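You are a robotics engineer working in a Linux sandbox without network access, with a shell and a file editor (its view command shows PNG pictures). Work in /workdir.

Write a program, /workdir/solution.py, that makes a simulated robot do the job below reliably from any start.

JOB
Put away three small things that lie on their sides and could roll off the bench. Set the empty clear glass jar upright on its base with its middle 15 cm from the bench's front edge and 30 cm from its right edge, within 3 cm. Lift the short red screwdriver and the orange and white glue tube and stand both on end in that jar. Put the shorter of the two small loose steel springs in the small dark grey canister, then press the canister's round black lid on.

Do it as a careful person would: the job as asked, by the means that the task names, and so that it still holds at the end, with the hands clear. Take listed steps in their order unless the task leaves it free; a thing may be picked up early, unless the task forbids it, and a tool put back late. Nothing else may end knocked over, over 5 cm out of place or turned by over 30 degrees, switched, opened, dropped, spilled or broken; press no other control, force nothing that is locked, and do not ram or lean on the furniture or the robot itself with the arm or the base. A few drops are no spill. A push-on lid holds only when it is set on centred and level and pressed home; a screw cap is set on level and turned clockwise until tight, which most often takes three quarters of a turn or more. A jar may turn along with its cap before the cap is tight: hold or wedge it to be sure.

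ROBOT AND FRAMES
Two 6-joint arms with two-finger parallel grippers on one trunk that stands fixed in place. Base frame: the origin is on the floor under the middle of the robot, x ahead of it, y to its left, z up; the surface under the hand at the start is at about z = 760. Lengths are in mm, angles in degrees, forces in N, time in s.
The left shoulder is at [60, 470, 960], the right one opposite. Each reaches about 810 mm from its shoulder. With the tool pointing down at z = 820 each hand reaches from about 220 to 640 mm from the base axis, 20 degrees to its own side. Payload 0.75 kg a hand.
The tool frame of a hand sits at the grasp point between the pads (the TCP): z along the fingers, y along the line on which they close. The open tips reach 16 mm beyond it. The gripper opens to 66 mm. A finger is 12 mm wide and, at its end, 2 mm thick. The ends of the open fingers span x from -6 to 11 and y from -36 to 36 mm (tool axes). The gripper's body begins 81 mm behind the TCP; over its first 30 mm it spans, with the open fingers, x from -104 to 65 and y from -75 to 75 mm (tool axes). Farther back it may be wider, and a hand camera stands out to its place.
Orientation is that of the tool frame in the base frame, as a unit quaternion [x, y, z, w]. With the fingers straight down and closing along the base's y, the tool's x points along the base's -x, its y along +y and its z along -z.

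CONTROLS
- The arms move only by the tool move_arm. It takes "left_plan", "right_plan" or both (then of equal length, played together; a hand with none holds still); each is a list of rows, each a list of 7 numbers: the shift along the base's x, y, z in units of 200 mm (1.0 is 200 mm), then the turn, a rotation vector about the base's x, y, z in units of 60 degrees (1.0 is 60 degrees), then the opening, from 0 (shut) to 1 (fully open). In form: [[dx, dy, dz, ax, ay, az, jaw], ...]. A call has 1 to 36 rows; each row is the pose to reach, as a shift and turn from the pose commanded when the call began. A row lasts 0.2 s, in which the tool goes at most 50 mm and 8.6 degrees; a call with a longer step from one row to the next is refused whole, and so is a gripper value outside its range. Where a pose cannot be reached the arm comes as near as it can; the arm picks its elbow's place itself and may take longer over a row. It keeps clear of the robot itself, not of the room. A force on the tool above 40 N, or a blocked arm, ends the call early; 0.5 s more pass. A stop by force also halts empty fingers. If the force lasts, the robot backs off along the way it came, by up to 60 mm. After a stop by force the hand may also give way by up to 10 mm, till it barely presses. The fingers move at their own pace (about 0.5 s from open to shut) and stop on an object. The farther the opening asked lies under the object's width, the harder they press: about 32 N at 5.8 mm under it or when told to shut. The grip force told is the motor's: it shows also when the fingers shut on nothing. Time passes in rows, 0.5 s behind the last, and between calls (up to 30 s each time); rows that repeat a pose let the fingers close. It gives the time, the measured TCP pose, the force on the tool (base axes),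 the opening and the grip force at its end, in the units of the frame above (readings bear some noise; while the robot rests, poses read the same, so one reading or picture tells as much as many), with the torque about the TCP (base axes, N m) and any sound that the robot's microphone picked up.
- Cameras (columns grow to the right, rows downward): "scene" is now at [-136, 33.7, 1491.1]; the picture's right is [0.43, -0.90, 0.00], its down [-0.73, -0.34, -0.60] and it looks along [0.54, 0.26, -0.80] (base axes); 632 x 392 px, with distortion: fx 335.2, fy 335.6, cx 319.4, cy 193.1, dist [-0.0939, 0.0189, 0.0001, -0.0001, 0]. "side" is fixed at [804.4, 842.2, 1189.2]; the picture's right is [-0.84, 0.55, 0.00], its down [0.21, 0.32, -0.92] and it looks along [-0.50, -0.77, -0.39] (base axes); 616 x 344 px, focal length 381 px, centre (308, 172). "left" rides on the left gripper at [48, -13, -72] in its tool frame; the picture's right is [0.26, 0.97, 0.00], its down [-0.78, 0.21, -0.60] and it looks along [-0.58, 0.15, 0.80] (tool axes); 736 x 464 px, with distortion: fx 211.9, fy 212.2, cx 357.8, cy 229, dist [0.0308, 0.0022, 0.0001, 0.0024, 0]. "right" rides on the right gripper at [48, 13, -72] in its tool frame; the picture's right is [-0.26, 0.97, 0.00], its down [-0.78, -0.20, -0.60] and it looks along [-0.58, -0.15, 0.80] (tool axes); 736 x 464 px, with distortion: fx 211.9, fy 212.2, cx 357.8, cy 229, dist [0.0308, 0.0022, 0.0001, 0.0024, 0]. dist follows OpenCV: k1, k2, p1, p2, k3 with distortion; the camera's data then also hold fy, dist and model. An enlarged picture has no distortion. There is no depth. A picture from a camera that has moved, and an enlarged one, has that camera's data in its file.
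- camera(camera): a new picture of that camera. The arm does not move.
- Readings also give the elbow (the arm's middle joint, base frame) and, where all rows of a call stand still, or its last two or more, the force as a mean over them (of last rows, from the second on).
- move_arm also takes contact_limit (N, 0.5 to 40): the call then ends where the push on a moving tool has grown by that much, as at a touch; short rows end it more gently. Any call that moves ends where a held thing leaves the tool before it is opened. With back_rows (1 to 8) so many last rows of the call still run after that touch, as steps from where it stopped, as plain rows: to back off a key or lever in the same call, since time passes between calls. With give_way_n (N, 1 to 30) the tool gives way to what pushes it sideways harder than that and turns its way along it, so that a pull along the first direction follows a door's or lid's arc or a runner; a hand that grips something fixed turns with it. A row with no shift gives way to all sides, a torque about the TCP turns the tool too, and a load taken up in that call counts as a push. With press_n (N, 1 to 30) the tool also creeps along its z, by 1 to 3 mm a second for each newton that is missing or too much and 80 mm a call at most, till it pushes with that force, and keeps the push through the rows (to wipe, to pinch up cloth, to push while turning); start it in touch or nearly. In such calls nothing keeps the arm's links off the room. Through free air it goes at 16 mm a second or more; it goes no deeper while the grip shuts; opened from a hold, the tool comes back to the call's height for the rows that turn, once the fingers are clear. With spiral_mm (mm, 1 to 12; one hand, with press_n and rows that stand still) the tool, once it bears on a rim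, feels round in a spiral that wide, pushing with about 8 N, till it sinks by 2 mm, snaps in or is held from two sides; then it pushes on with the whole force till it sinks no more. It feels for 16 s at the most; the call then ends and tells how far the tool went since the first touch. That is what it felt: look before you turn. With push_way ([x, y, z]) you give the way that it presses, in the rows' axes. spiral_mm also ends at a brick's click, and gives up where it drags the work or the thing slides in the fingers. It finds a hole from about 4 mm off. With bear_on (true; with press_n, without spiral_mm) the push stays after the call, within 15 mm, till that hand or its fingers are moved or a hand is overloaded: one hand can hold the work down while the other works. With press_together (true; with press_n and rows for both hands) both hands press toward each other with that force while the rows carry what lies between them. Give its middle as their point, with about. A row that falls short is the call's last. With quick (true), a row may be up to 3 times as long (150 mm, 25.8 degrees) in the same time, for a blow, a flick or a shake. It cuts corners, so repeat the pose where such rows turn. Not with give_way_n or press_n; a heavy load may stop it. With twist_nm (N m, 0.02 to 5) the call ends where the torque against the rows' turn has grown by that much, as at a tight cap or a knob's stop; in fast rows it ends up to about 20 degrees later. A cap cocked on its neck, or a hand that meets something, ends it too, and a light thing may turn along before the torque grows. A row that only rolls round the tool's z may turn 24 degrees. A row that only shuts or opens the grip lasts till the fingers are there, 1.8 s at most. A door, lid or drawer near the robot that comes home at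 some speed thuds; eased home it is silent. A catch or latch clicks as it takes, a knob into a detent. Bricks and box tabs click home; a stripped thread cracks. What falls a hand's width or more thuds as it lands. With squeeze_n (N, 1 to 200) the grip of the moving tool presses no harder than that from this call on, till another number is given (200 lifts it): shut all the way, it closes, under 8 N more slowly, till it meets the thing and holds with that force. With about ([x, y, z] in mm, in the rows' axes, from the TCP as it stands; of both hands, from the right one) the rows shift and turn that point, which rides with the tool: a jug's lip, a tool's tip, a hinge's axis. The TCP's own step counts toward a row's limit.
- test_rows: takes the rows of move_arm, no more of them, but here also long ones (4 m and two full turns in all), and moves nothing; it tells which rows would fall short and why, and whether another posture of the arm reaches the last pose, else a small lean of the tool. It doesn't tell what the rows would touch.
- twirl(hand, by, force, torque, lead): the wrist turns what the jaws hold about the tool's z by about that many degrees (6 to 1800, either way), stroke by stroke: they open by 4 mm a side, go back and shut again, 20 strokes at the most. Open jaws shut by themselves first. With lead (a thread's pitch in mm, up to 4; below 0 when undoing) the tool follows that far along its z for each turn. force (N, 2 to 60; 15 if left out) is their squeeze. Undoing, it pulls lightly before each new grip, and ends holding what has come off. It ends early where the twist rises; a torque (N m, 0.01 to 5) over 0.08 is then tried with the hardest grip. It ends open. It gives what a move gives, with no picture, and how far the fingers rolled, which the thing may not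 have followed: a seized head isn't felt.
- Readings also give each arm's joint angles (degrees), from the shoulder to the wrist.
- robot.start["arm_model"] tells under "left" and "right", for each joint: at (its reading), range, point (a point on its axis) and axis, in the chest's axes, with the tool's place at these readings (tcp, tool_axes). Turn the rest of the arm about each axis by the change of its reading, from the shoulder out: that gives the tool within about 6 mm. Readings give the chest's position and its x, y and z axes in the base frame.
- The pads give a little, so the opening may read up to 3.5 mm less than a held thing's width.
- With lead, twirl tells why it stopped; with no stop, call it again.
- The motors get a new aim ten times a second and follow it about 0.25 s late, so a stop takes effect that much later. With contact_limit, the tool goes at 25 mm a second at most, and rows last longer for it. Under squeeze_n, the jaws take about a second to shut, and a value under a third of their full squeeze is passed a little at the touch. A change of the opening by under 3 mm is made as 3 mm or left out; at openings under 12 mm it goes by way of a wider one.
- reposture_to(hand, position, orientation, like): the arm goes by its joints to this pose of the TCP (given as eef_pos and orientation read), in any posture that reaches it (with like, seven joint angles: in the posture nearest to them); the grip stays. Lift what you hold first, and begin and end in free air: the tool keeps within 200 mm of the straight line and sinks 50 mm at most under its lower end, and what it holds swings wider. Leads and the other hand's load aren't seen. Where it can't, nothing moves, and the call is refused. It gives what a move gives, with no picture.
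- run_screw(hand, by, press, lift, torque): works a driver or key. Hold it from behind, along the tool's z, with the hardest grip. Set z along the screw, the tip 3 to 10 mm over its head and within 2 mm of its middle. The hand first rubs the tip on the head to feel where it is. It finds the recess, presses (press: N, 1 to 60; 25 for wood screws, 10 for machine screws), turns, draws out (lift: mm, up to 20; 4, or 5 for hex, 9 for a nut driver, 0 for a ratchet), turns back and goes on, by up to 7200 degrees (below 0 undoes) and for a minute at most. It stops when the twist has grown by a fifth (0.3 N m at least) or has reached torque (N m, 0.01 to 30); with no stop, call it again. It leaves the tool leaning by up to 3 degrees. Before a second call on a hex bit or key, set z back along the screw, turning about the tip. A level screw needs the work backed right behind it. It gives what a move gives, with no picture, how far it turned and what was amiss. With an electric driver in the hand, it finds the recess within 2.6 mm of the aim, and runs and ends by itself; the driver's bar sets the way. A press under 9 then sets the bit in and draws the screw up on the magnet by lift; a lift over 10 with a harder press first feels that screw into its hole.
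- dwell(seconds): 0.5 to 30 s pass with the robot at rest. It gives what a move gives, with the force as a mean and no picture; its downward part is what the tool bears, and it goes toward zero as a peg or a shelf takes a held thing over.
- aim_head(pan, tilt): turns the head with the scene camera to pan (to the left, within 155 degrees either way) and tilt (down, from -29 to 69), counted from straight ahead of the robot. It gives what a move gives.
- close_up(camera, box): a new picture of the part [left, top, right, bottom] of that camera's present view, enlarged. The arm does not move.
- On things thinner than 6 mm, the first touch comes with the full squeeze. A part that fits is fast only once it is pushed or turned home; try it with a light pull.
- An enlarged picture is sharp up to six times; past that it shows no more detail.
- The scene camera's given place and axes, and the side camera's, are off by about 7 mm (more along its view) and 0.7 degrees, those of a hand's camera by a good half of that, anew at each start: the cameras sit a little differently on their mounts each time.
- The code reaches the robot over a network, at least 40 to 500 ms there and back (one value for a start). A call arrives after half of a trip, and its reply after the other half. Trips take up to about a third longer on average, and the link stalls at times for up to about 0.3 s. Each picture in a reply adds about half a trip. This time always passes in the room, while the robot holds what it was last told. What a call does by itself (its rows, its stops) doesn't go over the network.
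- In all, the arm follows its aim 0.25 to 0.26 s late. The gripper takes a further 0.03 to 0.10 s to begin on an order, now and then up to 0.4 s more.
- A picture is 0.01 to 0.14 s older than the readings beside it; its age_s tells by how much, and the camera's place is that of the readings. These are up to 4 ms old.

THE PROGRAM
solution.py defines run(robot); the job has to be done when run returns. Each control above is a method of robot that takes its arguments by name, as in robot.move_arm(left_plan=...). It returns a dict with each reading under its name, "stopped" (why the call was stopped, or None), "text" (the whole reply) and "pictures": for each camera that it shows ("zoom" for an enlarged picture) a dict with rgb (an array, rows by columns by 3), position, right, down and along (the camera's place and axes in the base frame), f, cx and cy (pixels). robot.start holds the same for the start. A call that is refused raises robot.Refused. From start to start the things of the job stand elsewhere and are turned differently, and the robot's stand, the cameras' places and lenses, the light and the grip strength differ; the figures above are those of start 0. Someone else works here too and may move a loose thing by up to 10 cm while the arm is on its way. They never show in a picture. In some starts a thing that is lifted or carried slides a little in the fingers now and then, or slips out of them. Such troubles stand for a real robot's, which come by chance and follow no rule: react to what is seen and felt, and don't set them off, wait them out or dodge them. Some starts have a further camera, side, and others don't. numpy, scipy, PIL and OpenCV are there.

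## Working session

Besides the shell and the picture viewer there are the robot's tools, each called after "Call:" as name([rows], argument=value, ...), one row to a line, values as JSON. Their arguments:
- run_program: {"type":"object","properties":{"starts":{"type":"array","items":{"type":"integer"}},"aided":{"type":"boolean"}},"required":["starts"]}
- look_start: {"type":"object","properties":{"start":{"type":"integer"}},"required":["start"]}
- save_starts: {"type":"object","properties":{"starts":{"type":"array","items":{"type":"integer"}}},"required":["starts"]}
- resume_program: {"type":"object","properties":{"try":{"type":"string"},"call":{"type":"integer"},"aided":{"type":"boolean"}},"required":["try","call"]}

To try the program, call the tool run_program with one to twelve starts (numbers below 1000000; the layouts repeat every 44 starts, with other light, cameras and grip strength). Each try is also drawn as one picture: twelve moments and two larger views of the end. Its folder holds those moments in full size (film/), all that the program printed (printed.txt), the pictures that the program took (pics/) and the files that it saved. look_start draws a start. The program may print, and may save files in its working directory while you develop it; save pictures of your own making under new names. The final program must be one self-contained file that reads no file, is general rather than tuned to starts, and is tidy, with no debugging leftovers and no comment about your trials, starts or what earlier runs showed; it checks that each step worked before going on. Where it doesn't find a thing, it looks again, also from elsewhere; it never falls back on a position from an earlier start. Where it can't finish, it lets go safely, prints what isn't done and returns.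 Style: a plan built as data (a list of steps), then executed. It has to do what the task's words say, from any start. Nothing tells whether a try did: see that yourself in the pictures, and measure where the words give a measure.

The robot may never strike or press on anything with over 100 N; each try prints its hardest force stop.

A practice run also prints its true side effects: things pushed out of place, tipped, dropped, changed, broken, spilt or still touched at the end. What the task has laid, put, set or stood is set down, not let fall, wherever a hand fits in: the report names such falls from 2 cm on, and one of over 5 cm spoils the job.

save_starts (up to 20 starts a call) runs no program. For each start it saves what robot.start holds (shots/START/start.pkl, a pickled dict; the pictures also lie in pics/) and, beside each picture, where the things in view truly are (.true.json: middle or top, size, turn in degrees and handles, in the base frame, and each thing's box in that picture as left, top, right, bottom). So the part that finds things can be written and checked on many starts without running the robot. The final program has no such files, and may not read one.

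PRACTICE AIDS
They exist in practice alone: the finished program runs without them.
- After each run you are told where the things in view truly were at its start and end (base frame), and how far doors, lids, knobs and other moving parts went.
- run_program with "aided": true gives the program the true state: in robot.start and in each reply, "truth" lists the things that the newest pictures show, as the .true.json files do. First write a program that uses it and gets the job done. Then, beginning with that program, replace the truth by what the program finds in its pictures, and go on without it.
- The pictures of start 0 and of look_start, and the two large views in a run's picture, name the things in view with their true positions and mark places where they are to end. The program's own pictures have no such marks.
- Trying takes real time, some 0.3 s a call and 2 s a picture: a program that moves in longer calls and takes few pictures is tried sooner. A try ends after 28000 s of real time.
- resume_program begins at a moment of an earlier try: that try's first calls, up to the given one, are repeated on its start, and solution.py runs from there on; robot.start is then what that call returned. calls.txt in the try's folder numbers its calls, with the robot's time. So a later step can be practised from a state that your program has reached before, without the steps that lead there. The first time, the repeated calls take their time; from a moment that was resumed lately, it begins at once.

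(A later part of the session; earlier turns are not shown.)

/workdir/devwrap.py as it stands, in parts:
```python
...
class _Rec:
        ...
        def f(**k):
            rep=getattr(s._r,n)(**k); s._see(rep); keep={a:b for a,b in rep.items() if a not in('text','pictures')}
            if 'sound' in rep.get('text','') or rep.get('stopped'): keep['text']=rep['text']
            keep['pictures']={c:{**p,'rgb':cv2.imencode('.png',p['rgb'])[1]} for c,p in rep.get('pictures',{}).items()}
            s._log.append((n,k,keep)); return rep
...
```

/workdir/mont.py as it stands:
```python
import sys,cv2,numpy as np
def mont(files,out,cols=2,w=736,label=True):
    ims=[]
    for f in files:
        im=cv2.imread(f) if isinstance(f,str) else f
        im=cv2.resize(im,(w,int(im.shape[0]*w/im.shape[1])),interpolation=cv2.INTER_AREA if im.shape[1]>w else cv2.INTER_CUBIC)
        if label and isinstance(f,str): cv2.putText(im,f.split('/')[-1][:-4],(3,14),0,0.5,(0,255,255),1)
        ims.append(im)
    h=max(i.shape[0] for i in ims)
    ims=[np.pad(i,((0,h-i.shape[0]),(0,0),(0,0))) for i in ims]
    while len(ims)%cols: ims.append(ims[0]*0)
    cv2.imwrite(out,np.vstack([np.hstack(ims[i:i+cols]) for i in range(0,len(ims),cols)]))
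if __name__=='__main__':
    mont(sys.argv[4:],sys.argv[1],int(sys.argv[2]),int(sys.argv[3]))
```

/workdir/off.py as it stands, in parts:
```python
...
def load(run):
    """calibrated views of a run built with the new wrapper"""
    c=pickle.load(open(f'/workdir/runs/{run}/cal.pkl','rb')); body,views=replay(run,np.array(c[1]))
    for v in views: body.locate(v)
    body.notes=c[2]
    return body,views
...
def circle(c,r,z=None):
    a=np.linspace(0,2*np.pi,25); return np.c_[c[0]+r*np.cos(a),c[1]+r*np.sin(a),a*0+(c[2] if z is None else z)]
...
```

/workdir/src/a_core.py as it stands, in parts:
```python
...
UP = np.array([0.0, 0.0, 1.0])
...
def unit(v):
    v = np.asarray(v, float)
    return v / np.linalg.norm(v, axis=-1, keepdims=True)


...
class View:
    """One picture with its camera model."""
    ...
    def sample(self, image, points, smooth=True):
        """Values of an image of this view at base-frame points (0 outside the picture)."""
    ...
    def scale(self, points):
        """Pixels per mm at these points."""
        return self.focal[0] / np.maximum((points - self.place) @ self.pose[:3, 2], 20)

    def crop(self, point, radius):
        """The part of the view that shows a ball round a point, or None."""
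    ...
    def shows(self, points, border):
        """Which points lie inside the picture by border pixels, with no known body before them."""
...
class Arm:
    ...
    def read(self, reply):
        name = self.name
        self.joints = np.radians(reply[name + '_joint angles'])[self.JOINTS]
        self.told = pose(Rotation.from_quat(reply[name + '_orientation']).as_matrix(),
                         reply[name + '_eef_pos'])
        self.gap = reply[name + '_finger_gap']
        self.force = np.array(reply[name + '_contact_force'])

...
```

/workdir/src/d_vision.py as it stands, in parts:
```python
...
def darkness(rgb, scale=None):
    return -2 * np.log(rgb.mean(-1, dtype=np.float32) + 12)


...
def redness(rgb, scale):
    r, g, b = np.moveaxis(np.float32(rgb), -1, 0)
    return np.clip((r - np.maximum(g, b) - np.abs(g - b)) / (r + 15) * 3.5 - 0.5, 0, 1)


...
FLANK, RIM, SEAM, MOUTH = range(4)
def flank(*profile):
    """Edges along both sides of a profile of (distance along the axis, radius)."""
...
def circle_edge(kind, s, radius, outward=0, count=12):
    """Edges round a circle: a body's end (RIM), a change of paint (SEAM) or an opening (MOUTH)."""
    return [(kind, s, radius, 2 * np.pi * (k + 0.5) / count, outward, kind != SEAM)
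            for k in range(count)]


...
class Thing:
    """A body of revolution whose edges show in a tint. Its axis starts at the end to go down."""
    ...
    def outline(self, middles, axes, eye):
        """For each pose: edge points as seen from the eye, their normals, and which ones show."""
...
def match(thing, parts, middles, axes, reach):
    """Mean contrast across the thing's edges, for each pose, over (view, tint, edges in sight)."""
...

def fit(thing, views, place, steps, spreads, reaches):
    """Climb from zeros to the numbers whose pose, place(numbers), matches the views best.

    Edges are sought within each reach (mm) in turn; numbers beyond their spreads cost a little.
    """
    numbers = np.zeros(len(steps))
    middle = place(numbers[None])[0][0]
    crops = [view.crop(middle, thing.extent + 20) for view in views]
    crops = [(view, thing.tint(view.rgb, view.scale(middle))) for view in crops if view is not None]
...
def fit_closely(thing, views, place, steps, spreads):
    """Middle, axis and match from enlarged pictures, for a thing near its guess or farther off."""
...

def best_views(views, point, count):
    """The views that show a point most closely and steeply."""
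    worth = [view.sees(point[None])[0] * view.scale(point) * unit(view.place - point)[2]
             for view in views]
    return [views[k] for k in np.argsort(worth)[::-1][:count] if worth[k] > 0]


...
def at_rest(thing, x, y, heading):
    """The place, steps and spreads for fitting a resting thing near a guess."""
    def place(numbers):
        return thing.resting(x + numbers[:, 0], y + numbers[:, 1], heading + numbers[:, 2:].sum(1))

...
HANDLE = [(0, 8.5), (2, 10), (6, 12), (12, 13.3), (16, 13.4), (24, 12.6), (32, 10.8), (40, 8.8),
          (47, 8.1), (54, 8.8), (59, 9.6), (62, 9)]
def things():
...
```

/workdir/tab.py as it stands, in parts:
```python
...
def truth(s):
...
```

View /workdir/v/m.png

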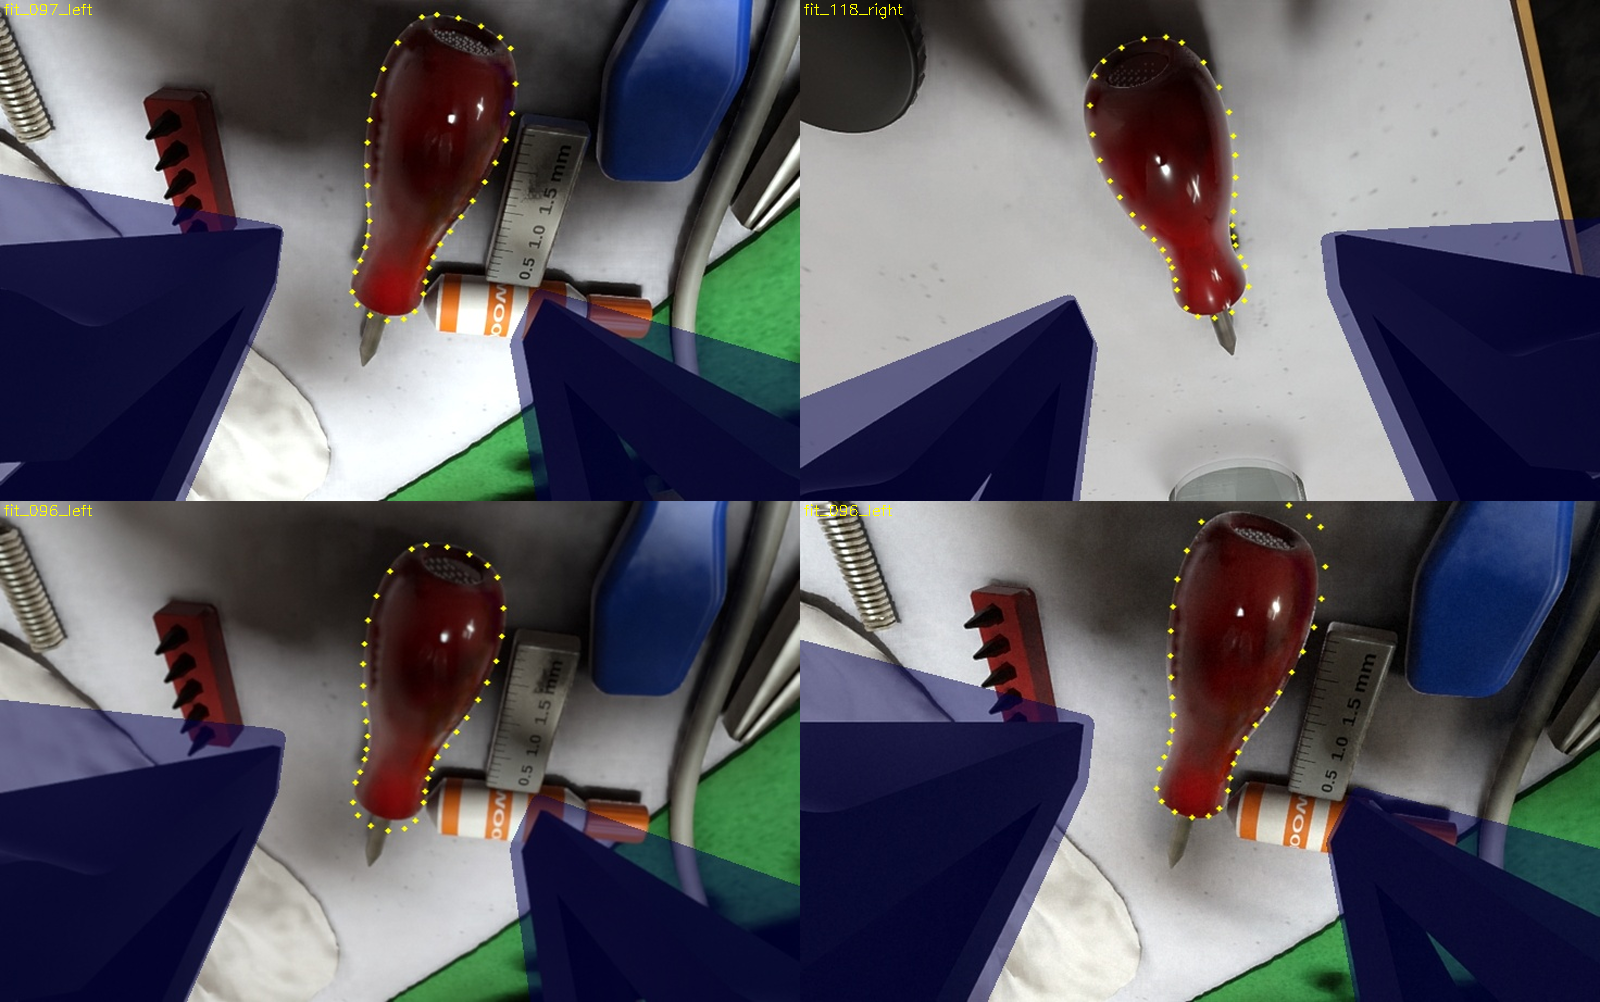

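```bash
cd /workdir && export OMP_NUM_THREADS=1 && cat > t23.py <<'E'
from off import *
import re
data={}
for r in sorted(glob.glob('runs/016_start*')+glob.glob('runs/015_start*')):
    r=r[5:]
    body,views=load(r); by={v.index:v for v in views}
    for line in body.notes:
        m=re.match(r'(\d+) refit (.*?) ([\d.]+) by .*vs truth \[(.*?)\]',line)
        if m:
            v=by[int(m[1])-1]; name={'screwdriver':'short screwdriver'}.get(m[2],m[2])
            if name in v.truth:
                t=v.truth[name]; data.setdefault(m[2],[]).append((r,v,np.array(t['centre'])+eval('['+m[4]+']'),t,float(m[3])))
pickle.dump({k:[(r,v.__dict__,c,t,s) for r,v,c,t,s in x] for k,x in data.items()},open('refits.pkl','wb'))
for k,x in data.items(): print(k,len(x))
print(data['screwdriver'][0][3]); print(data['glue tube'][0][3]); print(data['canister lid'][0][3]); print(data['canister'][0][3])
E
python3 t23.py
```

```text
canister 18
glass jar 54
screwdriver 39
glue tube 20
short spring 16
canister lid 10
{'name': 'short screwdriver', 'centre': [582.0, 403.0, 770.0], 'size': [27.0, 27.0, 94.0], 'yaw': -99.0, 'tilt': 83, 'foot_top_z': [747.0, 793.0]}
{'name': 'glue tube', 'centre': [584.0, 442.0, 767.0], 'size': [15.0, 15.0, 52.0], 'yaw': 26.0, 'tilt': 89, 'foot_top_z': [757.0, 778.0]}
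{'name': 'canister lid', 'centre': [320.0, -110.0, 763.0], 'size': [36.0, 35.0, 7.0], 'yaw': -90.0, 'tilt': 0, 'foot_top_z': [760.0, 767.0]}
{'name': 'canister', 'centre': [239.0, -21.0, 784.0], 'size': [31.0, 31.0, 49.0], 'yaw': 135.0, 'tilt': 0, 'foot_top_z': [760.0, 809.0]}
```

```bash
cd /workdir && export OMP_NUM_THREADS=1 && cat > t24.py <<'E'
from off import *
D=pickle.load(open('refits.pkl','rb'))
def V(d): v=View.__new__(View); v.__dict__=d; return v
data=[(r,V(d),c,t,s) for r,d,c,t,s in D['screwdriver']][::2]
def make(H,height,rise,rb,re):
    H=[tuple(h) for h in H]
    return Thing('screwdriver', redness, H + [(H[-1][0]+.5, 2.7), (86, 2.7), (94, 0.5)],
       flank(*H) + circle_edge(RIM, H[0][0], H[0][1], -1)+ circle_edge(RIM, H[-1][0], H[-1][1], 1), level=11, sure=0.28, lying=(height, rise))
# unrolled pictures: sample the picture on the plane through the axis that faces the camera
ims=[]
th=things()['screwdriver']
for r,v,c,t,s in data:
    best=max((fit_closely(th,[v],*at_rest(th,*c[:2],np.radians(t['yaw']+106+d))) for d in (0,)),key=lambda f:f[2])
    m,a,sc=best
    side=unit(np.cross(a,v.place-m)); S,R=np.meshgrid(np.arange(-8,100,.125),np.arange(-17,17,.125))
    P=m+(S-47)[...,None]*a+R[...,None]*side
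    im=np.ascontiguousarray(v.sample(v.rgb,P)[...,::-1]); im=np.uint8(255*(im/255.)**.6)
    for s_,r_ in th.profile:
        for sg in(-1,1): cv2.circle(im,(int((s_+8)*8),int((sg*r_+17)*8)),2,(0,255,255),-1)
    cv2.putText(im,f'{r} {v.index} {sc:.2f} view {np.degrees(np.arccos(unit(v.place-m)@a)):.0f}',(3,14),0,.5,(0,255,0),1); ims.append(im)
mont(ims[:12],'v/m.png',2,864)
E
python3 t24.py
```

```text
(no output)
```

View /workdir/v/m.png

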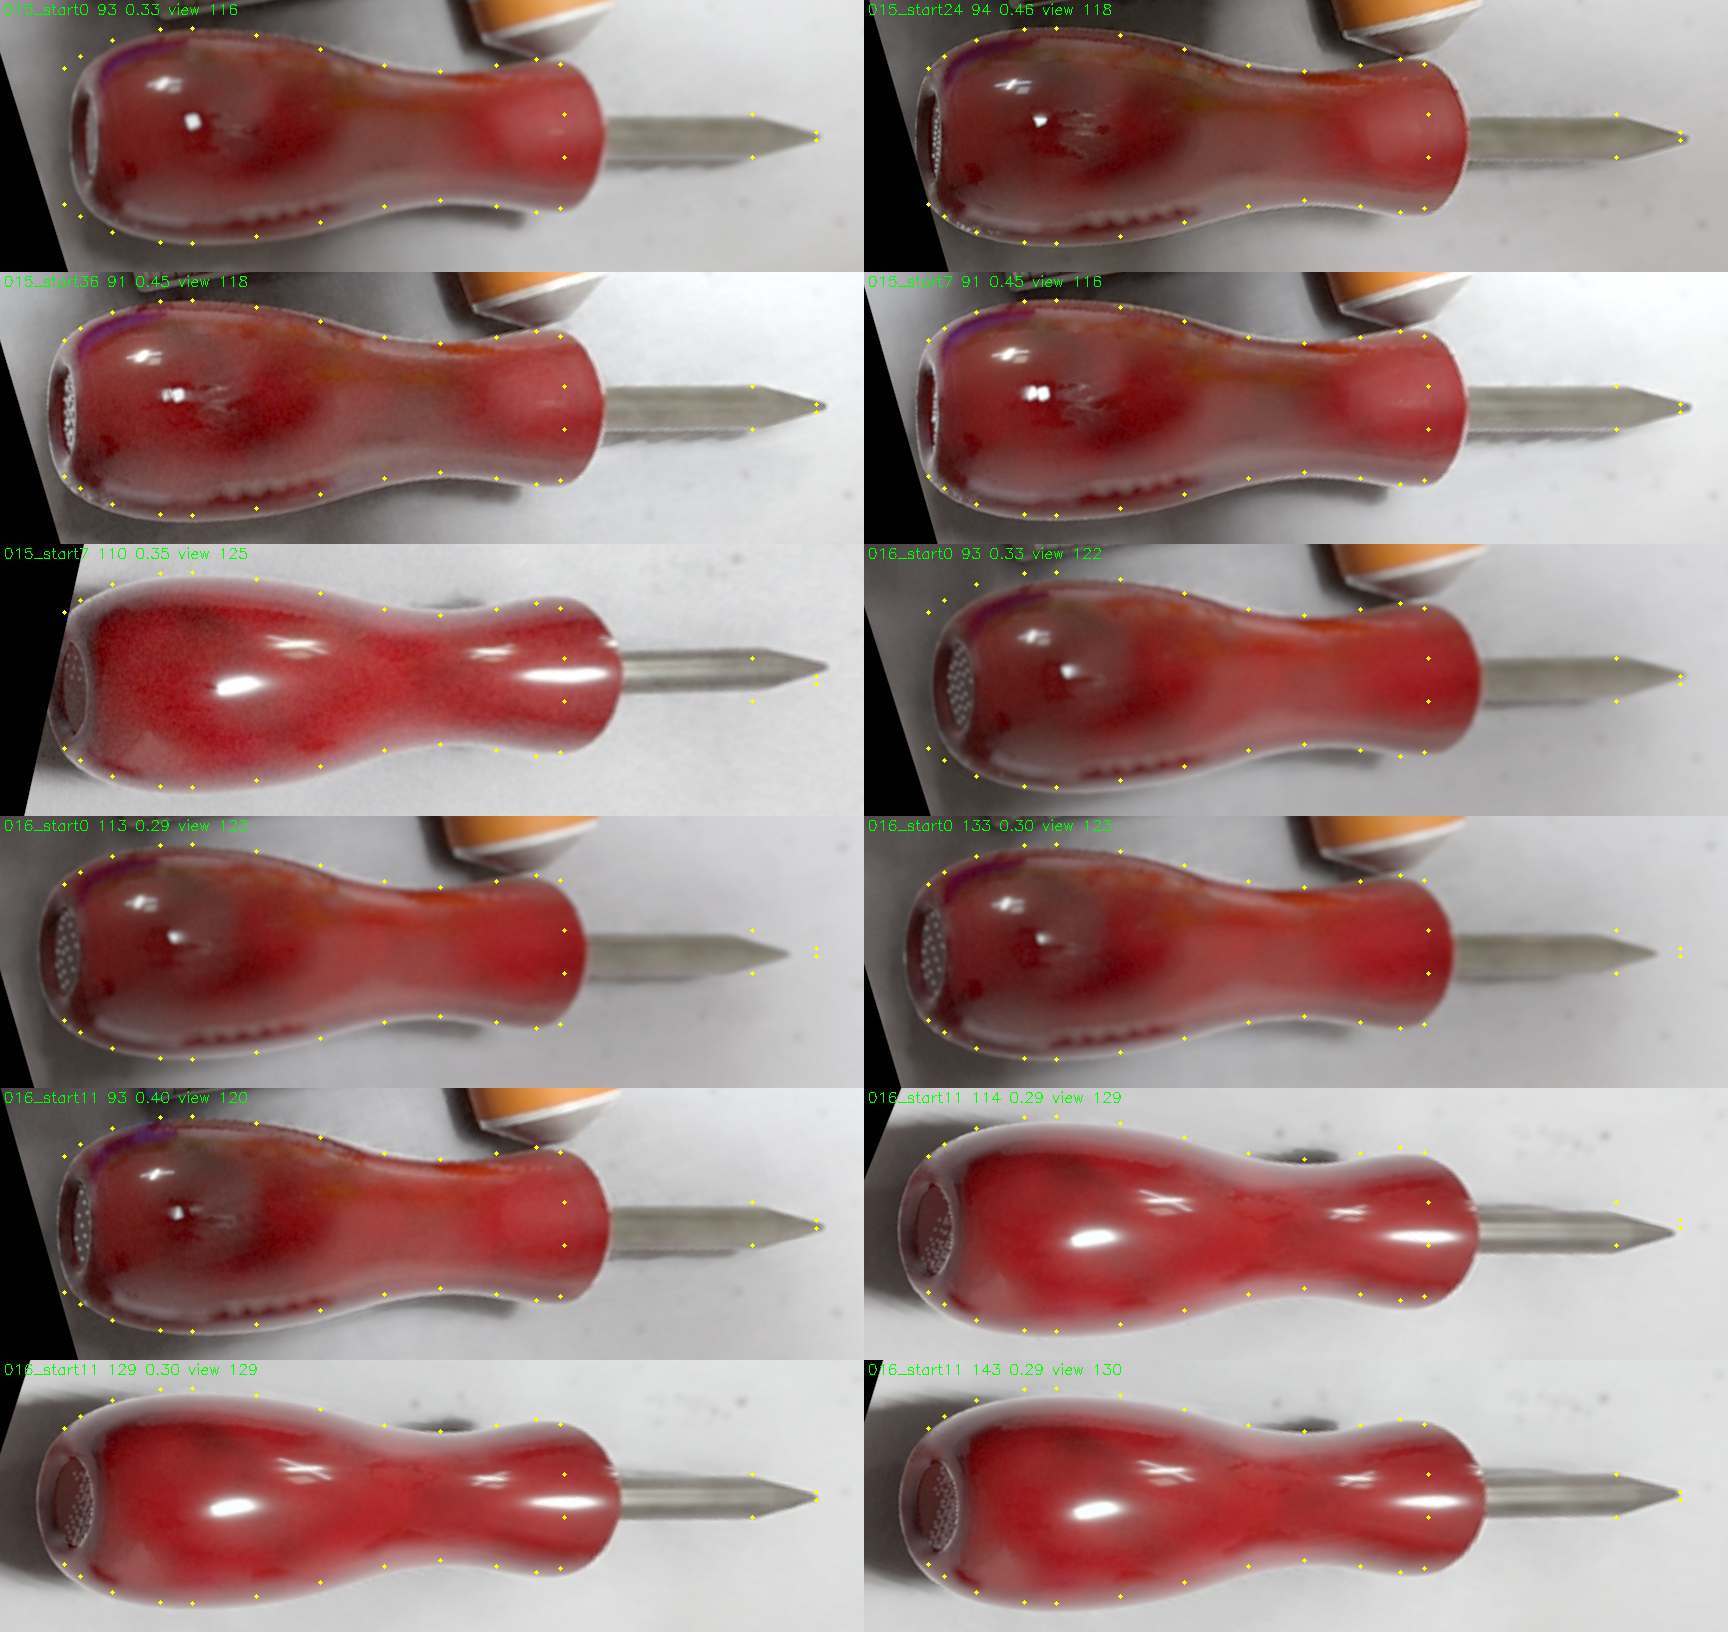

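```bash
cd /workdir && ls runs/016_start24/fit_* | sed 's/.*fit_//' | tr '\n' ' '; grep -n -e settle runs/016_start24/notes.txt | awk '$1 ~ /:(19|20|21)[0-9]/' | head; sed -n '198,222p' runs/016_start24/calls.txt | cut -c1-150; cat > lg.py <<'E'
import pickle,sys,numpy as np
np.set_printoptions(precision=1,suppress=True,linewidth=220)
st,log=pickle.load(open(f'/workdir/runs/{sys.argv[1]}/log.pkl','rb')); h=sys.argv[2]; names=sys.argv[5:]
for i in range(int(sys.argv[3]),min(int(sys.argv[4]),len(log))):
    n,k,r=log[i]; tr={t['name']:t for t in r.get('truth') or []}
    s=f'{i} {n[:8]} '+str({a:(len(b) if 'plan' in a else b) for a,b in k.items() if a!='box'})
    if h+'_eef_pos' in r: s+=f" t{r['t']} {r[h+'_eef_pos']} F{r[h+'_contact_force']} gap {r[h+'_finger_gap']} {r[h+'_finger_force']}"
    if r.get('stopped'): s+=' STOP '+r['stopped']
    if 'text' in r: s+=' '+' '.join(l for l in r['text'].split('\n') if 'sound' in l)
    for x in names:
        if x in tr: s+=f" |{x[:8]} {[int(c) for c in tr[x]['centre']]} {tr[x].get('tilt')}"
    print(s)
E
python3 lg.py 016_start24 left 196 220 'glass jar' 'short screwdriver' 'glue tube'; python3 lg.py 016_start24 right 294 300 'canister lid'
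```

```text
079_right.jpg 092_right.jpg 096_left.jpg 098_left.jpg 109_left.jpg 109_right.jpg 109_scene.jpg 114_left.jpg 114_right.jpg 114_scene.jpg 122_left.jpg 122_right.jpg 122_scene.jpg 125_right.jpg 129_right.jpg 129_scene.jpg 130_right.jpg 145_left.jpg 147_left.jpg 169_right.jpg 171_right.jpg 182_left.jpg 182_right.jpg 182_scene.jpg 186_left.jpg 186_right.jpg 186_scene.jpg 197_left.jpg 197_right.jpg 197_scene.jpg 200_left.jpg 205_left.jpg 205_scene.jpg 206_left.jpg 222_left.jpg 225_left.jpg 229_left.jpg 245_right.jpg 247_right.jpg 259_left.jpg 259_right.jpg 259_scene.jpg 265_left.jpg 265_right.jpg 265_scene.jpg 274_left.jpg 274_right.jpg 274_scene.jpg 277_left.jpg 280_left.jpg 280_scene.jpg 281_left.jpg 292_right.jpg 295_right.jpg 73:191   settle 5 1.4
79:203   settle 3 1.0
83:209   settle 3 0.4
84:215   settle 6 7.6
198 340.3 s move_arm
199 347.3 s move_arm
200 347.4 s close_up
201 348.7 s move_arm
202 349.7 s move_arm
203 350.7 s move_arm
204 350.8 s close_up
205 350.9 s close_up
206 351.2 s close_up
207 352.6 s move_arm
208 353.6 s move_arm
209 354.6 s move_arm
210 355.9 s move_arm
211 356.9 s move_arm
212 357.9 s move_arm
213 358.9 s move_arm
214 359.9 s move_arm
215 360.9 s move_arm
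216 362.7 s move_arm
217 362.7 s close_up
218 363.8 s move_arm
219 365.8 s move_arm
220 365.9 s close_up
221 377.2 s move_arm
222 377.2 s close_up
196 close_up {'camera': 'scene'} |glass ja [419, 97, 792] 0 |short sc [411, 88, 811] 180 |glue tub [372, 11, 921] 131
197 move_arm {'right_plan': 19} t340.3 [377.0, 35.6, 945.8] F[4.6, -3.1, -4.0] gap 12.9 19.9 |glass ja [419, 97, 792] 0 |short sc [411, 88, 811] 180 |glue tub [372, 11, 922] 130
198 move_arm {'left_plan': 31} t347.3 [414.1, 91.4, 920.8] F[-5.5, 8.1, 0.5] gap 12.9 20.6 |glass ja [419, 97, 792] 0 |short sc [411, 88, 811] 180 |glue tub [414, 89, 891] 178
199 close_up {'camera': 'left'} |glass ja [419, 97, 792] 0 |short sc [411, 88, 811] 180 |glue tub [414, 89, 891] 178
200 move_arm {'left_plan': 3} t348.7 [429.8, 112.8, 917.7] F[13.8, -16.1, 9.2] gap 12.9 19.7 |glass ja [419, 97, 792] 0 |short sc [420, 97, 811] 164 |glue tub [431, 109, 888] 178
201 move_arm {'left_plan': 2} t349.7 [424.4, 115.1, 894.5] F[1.8, -2.2, 5.9] gap 12.9 19.4 |glass ja [407, 80, 792] 0 |short sc [411, 88, 806] 141 |glue tub [426, 116, 865] 167
202 move_arm {'left_plan': 2} t350.7 [425.2, 112.8, 899.1] F[-3.9, 5.0, -5.9] gap 12.9 20.3 |glass ja [407, 80, 792] 0 |short sc [411, 88, 806] 141 |glue tub [427, 113, 870] 167
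203 close_up {'camera': 'left'} |glass ja [407, 80, 792] 0 |short sc [411, 88, 806] 141 |glue tub [427, 113, 870] 167
204 close_up {'camera': 'scene'} |glass ja [407, 80, 792] 0 |short sc [411, 88, 806] 141 |glue tub [427, 113, 870] 167
205 close_up {'camera': 'left'} |glass ja [407, 80, 792] 0 |short sc [411, 88, 806] 141 |glue tub [427, 113, 870] 167
206 move_arm {'left_plan': 3} t352.6 [427.1, 115.1, 892.2] F[17.0, -16.8, 0.3] gap 12.9 19.8 |glass ja [406, 78, 792] 0 |short sc [409, 84, 808] 146 |glue tub [426, 111, 862] 178
207 move_arm {'left_plan': 2} t353.6 [426.1, 113.1, 892.2] F[-15.3, 13.4, -2.2] gap 12.9 19.6 |glass ja [406, 78, 792] 0 |short sc [406, 89, 807] 142 |glue tub [425, 109, 862] 179
208 move_arm {'left_plan': 2} t354.6 [427.6, 114.0, 893.9] F[-12.6, 13.1, -3.1] gap 12.9 19.8 |glass ja [406, 78, 792] 0 |short sc [406, 89, 807] 142 |glue tub [426, 110, 863] 179
209 move_arm {'left_plan': 4} t355.9 [428.3, 114.7, 841.6] F[6.5, -6.3, 18.1] gap 12.9 19.7 |glass ja [406, 78, 793] 1 |short sc [403, 88, 807] 142 |glue tub [427, 111, 811] 179
210 move_arm {'left_plan': 2} t356.9 [429.1, 113.9, 841.4] F[5.1, -6.0, 19.4] gap 12.9 19.7 |glass ja [407, 78, 793] 1 |short sc [404, 88, 807] 142 |glue tub [428, 110, 811] 179
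211 move_arm {'left_plan': 2} t357.9 [429.1, 113.9, 841.3] F[6.4, -5.8, 21.7] gap 12.9 20.0 |glass ja [407, 77, 793] 1 |short sc [404, 87, 807] 142 |glue tub [428, 110, 811] 179
212 move_arm {'left_plan': 2} t358.9 [429.0, 113.4, 841.4] F[-11.2, 11.1, 15.7] gap 12.9 19.7 |glass ja [407, 77, 793] 0 |short sc [405, 87, 807] 142 |glue tub [428, 109, 811] 179
213 move_arm {'left_plan': 2} t359.9 [429.8, 112.9, 841.6] F[-14.9, 16.2, 17.5] gap 12.9 20.1 |glass ja [408, 77, 793] 0 |short sc [405, 86, 807] 142 |glue tub [429, 109, 811] 179
214 move_arm {'left_plan': 2} t360.9 [430.3, 112.3, 841.5] F[-0.9, 2.3, 26.2] gap 12.9 20.0 |glass ja [409, 76, 793] 1 |short sc [406, 86, 807] 142 |glue tub [429, 108, 811] 179
215 move_arm {'left_plan': 5} t362.7 [430.5, 111.6, 841.6] F[-4.4, 3.8, 1.9] gap 12.9 19.6 STOP stopped in row 5 (left hand): the force on the tool passed its limit at 42 N (the readings are from after the stop); the commanded pose is now the measured one  |glass ja [409, 75, 793] 0 |short sc [406, 85, 807] 142 |glue tub [430, 107, 812] 178
216 close_up {'camera': 'left'} |glass ja [409, 75, 793] 0 |short sc [406, 85, 807] 142 |glue tub [430, 107, 812] 178
217 move_arm {'left_plan': 2} t363.8 [430.5, 111.3, 841.9] F[-0.5, 0.2, 1.3] gap 19.0 0.2 |glass ja [407, 76, 793] 0 |short sc [405, 86, 807] 142 |glue tub [433, 109, 792] 180
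218 move_arm {'left_plan': 7} t365.8 [428.1, 111.2, 897.7] F[0.0, 0.0, -8.1] gap 18.8 0.1 |glass ja [407, 76, 792] 0 |short sc [404, 85, 807] 142 |glue tub [433, 108, 791] 180
219 close_up {'camera': 'left'} |glass ja [407, 76, 792] 0 |short sc [404, 85, 807] 142 |glue tub [433, 108, 791] 180
294 close_up {'camera': 'right'} |canister [370, -110, 763] 0
295 move_arm {'right_plan': 3} t484.3 [355.7, -109.3, 786.0] F[-7.6, -10.0, 5.3] gap 50.2 0.1 |canister [370, -110, 763] 0
296 move_arm {'right_plan': 4} t485.7 [357.3, -108.1, 776.9] F[-8.2, -10.3, 14.6] gap 50.9 1.7 |canister [370, -110, 763] 0
297 move_arm {'right_plan': 2, 'squeeze_n': 20} t486.6 [360.5, -109.9, 777.5] F[3.1, 4.7, -0.9] gap 38.2 0.1 STOP stopped in row 1 (right hand): the force on the tool passed its limit at 40 N (the readings are from after the stop); the commanded pose is now the measured one  |canister [373, -114, 763] 0
298 move_arm {'right_plan': 6} t488.4 [363.7, -107.8, 848.1] F[-0.6, -2.1, -8.7] gap 34.4 20.3 |canister [375, -112, 833] 0
```

```bash
cd /workdir && ls runs/016_start0/pics | tail -12 | tr '\n' ' '; python3 mont.py v/m.png 3 600 runs/016_start24/fit_200_left.jpg runs/016_start24/fit_205_scene.jpg runs/016_start24/fit_206_left.jpg runs/016_start0/fit_282_right.jpg runs/016_start0/fit_294_right.jpg runs/016_start0/fit_300_right.jpg $(ls runs/016_start0/pics/*.png | tail -3)
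```

```text
330_zoom.json 330_zoom.png 332_zoom.json 332_zoom.png 338_zoom.json 338_zoom.png 344_zoom.json 344_zoom.png 346_zoom.json 346_zoom.png 349_zoom.json 349_zoom.png 
```

View /workdir/v/m.png

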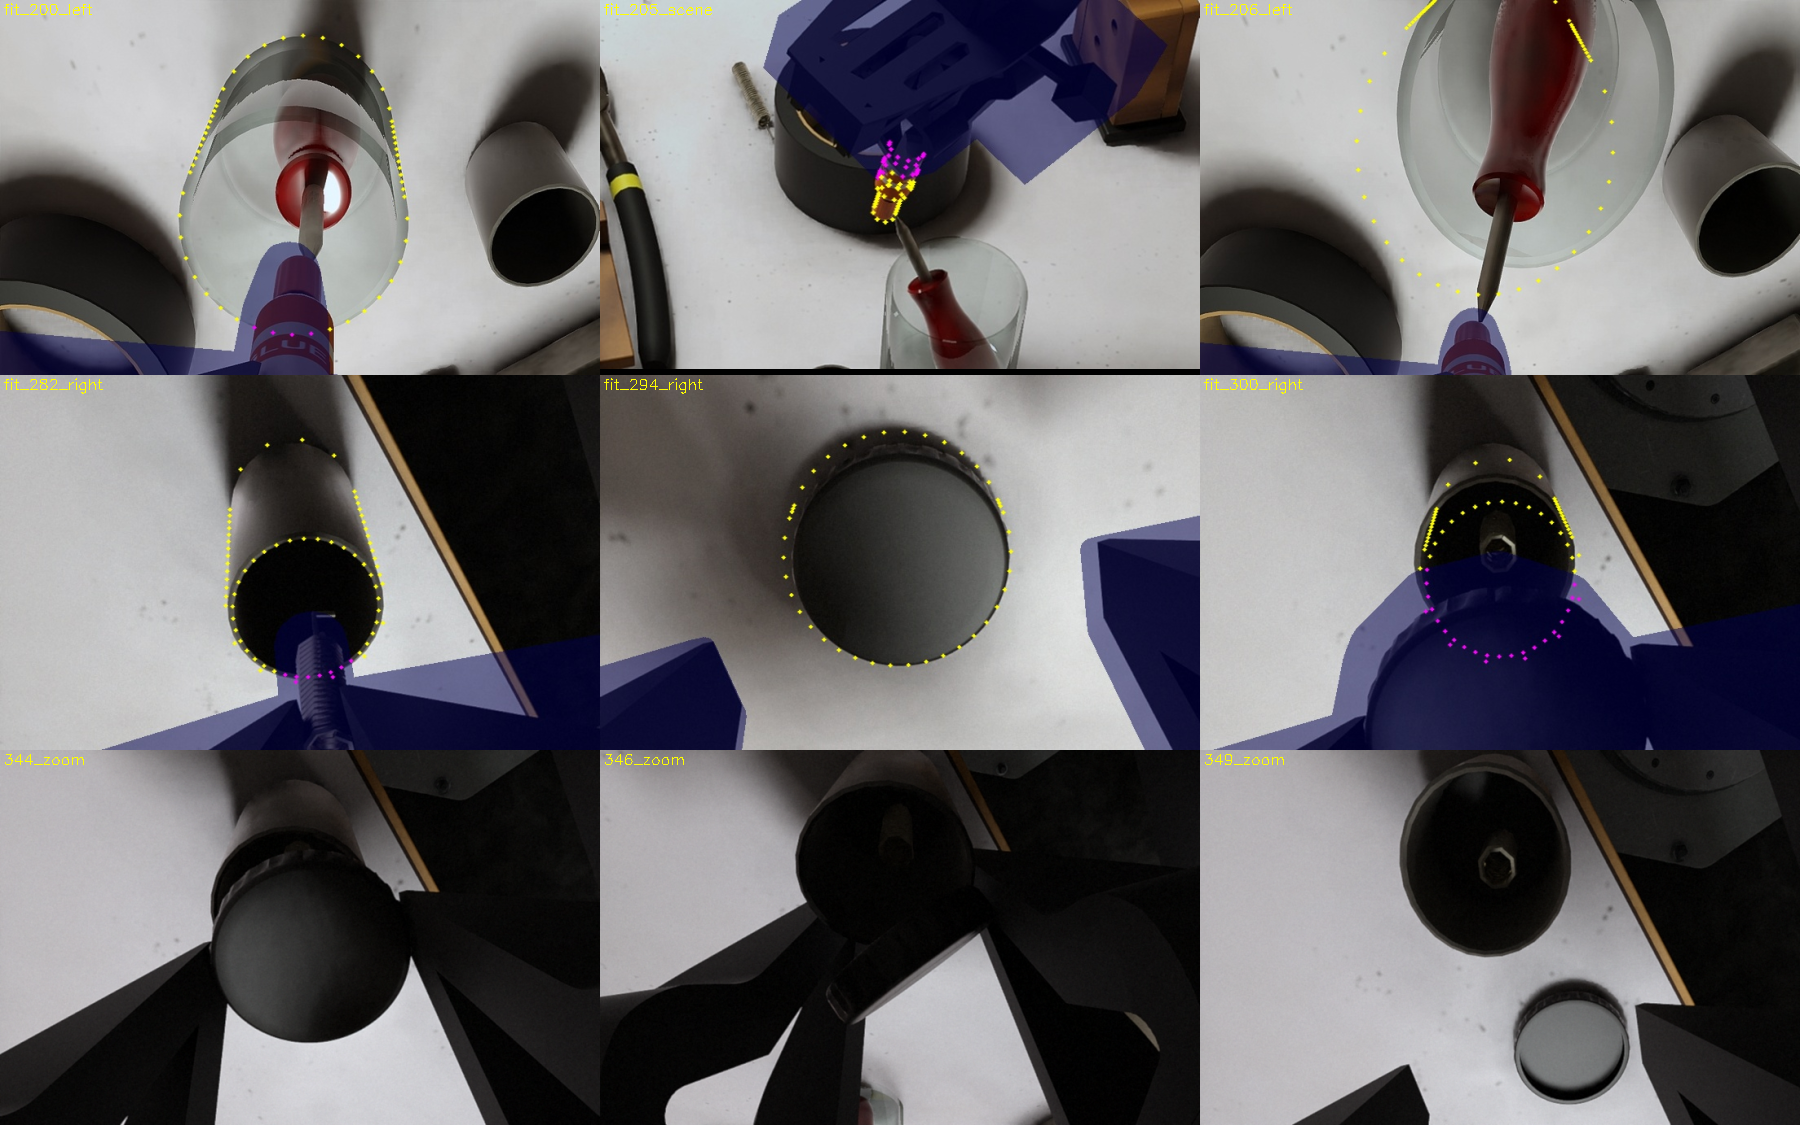

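```bash
cd /workdir && export OMP_NUM_THREADS=1 && python3 - <<'E'
import re
p='src/d_vision.py'; s=open(p).read()
old=s[s.index("def fit(thing"):s.index("def best_views")]
new='''def fit(thing, views, place, steps, spreads, reaches, scan=0):
    """Climb from zeros to the numbers whose pose, place(numbers), matches the views best.

    Edges are sought within each reach (mm) in turn; numbers beyond their spreads cost a little.
    The first move may go up to scan steps along the first two numbers.
    """
    numbers = np.zeros(len(steps))
    middle = place(numbers[None])[0][0]
    crops = [view.crop(middle, thing.extent + 20) for view in views]
    crops = [(view, thing.tint(view.rgb, view.scale(middle))) for view in crops if view is not None]
    if not crops:
        return numbers, 0.0
    near = [m for m in itertools.product((0, -1, 1), repeat=len(numbers)) if np.count_nonzero(m) <= 2]
    far = [m + near[0][2:] for m in itertools.product(range(-scan, scan + 1), repeat=2)]
    for reach in reaches:
        parts = []
        for view, image in crops:
            points = thing.outline(*place(numbers[None]), view.place)[0][0]
            pixels = reach * view.scale(middle)
            parts.append((view, cv2.GaussianBlur(image, None, max(0.6 * pixels, 0.5)),
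                          view.shows(points, pixels)))
        for size in (reach, reach / 2.5):
            for _ in range(8):
                trials, far = numbers + size * steps * np.array(near + far), []
                scores = (match(thing, parts, *place(trials), reach)
                          - 0.01 * np.log1p((trials / spreads) ** 2).sum(1))
                numbers = trials[scores.argmax()]
                if scores.argmax() == 0:
                    break
    return numbers, scores.max()


def fit_closely(thing, views, place, steps, spreads):
    """Middle, axis and match from enlarged pictures, for a thing near its guess or farther off."""
    fits = [fit(thing, views, place, steps, spreads, reaches, scan) for reaches, scan in (
        ((1.5, 0.8, 0.45), 0), ((0.9, 0.45), 8), ((4.0, 2.0, 0.9, 0.45), 0))]
    numbers, score = max(fits, key=lambda found: found[1])
    middles, axes = place(numbers[None])
    return middles[0], axes[0], score


'''
open(p,'w').write(s.replace(old,new))
E
cat > t25.py <<'E'
from off import *
D=pickle.load(open('refits.pkl','rb'))
def V(d): v=View.__new__(View); v.__dict__=d; return v
data=[(r,V(d),c,t,s) for r,d,c,t,s in D['screwdriver']]
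def make(tint,rb=8.5,shaft=False):
    H=[(0,rb),(2,9.6)]+HANDLE[2:]
    return Thing('screwdriver', tint, H + [(62.5, 2.7), (86, 2.7), (94, 0.5)],
       flank(*H) + circle_edge(RIM, 0, rb, -1)+ circle_edge(RIM, 62, 9, 1)+(flank((64,2.7),(86,2.7),(94,.5)) if shaft else []), level=11, sure=0.28, lying=(10.2,-.1))
mix=lambda k:(lambda rgb,scale: redness(rgb,scale)+k*darkness(rgb))
for label,th in [('red',make(redness)),('red7',make(redness,7)),('mix.3',make(mix(.3),7)),('mix.6',make(mix(.6),7)),('mix.6 shaft',make(mix(.6),7,True)),('mix1 shaft',make(mix(1),7,True))]:
    out={}; sc=[]; ab=[]; t0=time.time()
    for r,v,c,t,s in data:
        h=np.radians(t['yaw']+106)
        m,a,x=fit_closely(th,[v],*at_rest(th,*c[:2],h)); sc.append(x)
        out.setdefault((r,v.camera),[]).append(m[:2]-t['centre'][:2])
        if len(sc)%3==0: ab.append(fit_closely(th,[v],*at_rest(th,*(c+40*np.cross(a,UP))[:2],h))[2])
    dev=np.concatenate([np.array(x)-np.mean(x,0) for x in out.values() if len(x)>1])
    print(label,'score',np.percentile(sc,[0,25,50,100]).round(2).tolist(),'absent',np.round(max(ab),2),'dev',dev.std(0).round(2).tolist(),np.abs(dev).max().round(1),round(time.time()-t0))
th=things()['canister']
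for r,d,c,t,s in D['canister']:
    m,a,x=fit_closely(th,[V(d)],*at_rest(th,*c[:2],0)); print(r,d['index'],s,round(x,2),m-t['centre'])
E
python3 t25.py
```

```text
red score [0.27, 0.29, 0.33, 0.48] absent 0.17 dev [0.63, 0.16] 2.9 3
red7 score [0.29, 0.31, 0.34, 0.5] absent 0.17 dev [0.35, 0.24] 1.1 3
mix.3 score [0.28, 0.38, 0.41, 0.53] absent 0.23 dev [0.49, 0.33] 1.7 4
mix.6 score [0.28, 0.4, 0.46, 0.58] absent 0.29 dev [0.57, 0.32] 2.2 4
mix.6 shaft score [0.27, 0.37, 0.43, 0.51] absent 0.3 dev [0.7, 0.32] 2.3 4
mix1 shaft score [0.34, 0.41, 0.47, 0.58] absent 0.28 dev [0.61, 0.55] 2.0 5
015_start0 77 0.31 0.31 [-6.2 -3.2  0.5]
015_start0 231 0.57 0.57 [-8.3 -2.1  0.5]
015_start0 233 0.53 0.53 [-8.2 -2.   0.5]
015_start0 256 0.41 0.41 [-8.4 -2.9  0.5]
015_start0 258 0.27 0.26 [-8.1 -3.   0.5]
015_start0 339 0.31 0.36 [-7.6 -0.5  0.5]
015_start0 342 0.28 0.28 [-8.  -3.   0.5]
015_start0 423 0.38 0.38 [-7.6 -0.8  0.5]
015_start0 425 0.26 0.26 [-8.3 -2.9  0.5]
015_start0 506 0.31 0.33 [-7.5 -1.1  0.5]
015_start0 508 0.26 0.26 [-8.4 -3.1  0.5]
016_start0 277 0.54 0.53 [-8.2 -1.8  0.5]
016_start0 281 0.55 0.53 [-8.4 -1.9  0.5]
016_start0 299 0.48 0.44 [-8.9 -2.5  0.5]
016_start24 276 0.4 0.38 [ 2.3 -3.1  0.5]
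016_start24 280 0.41 0.38 [ 4.  -2.5  0.5]
016_start36 246 0.56 0.52 [8.8 1.2 0.5]
016_start36 250 0.5 0.5 [8.8 1.3 0.5]
```

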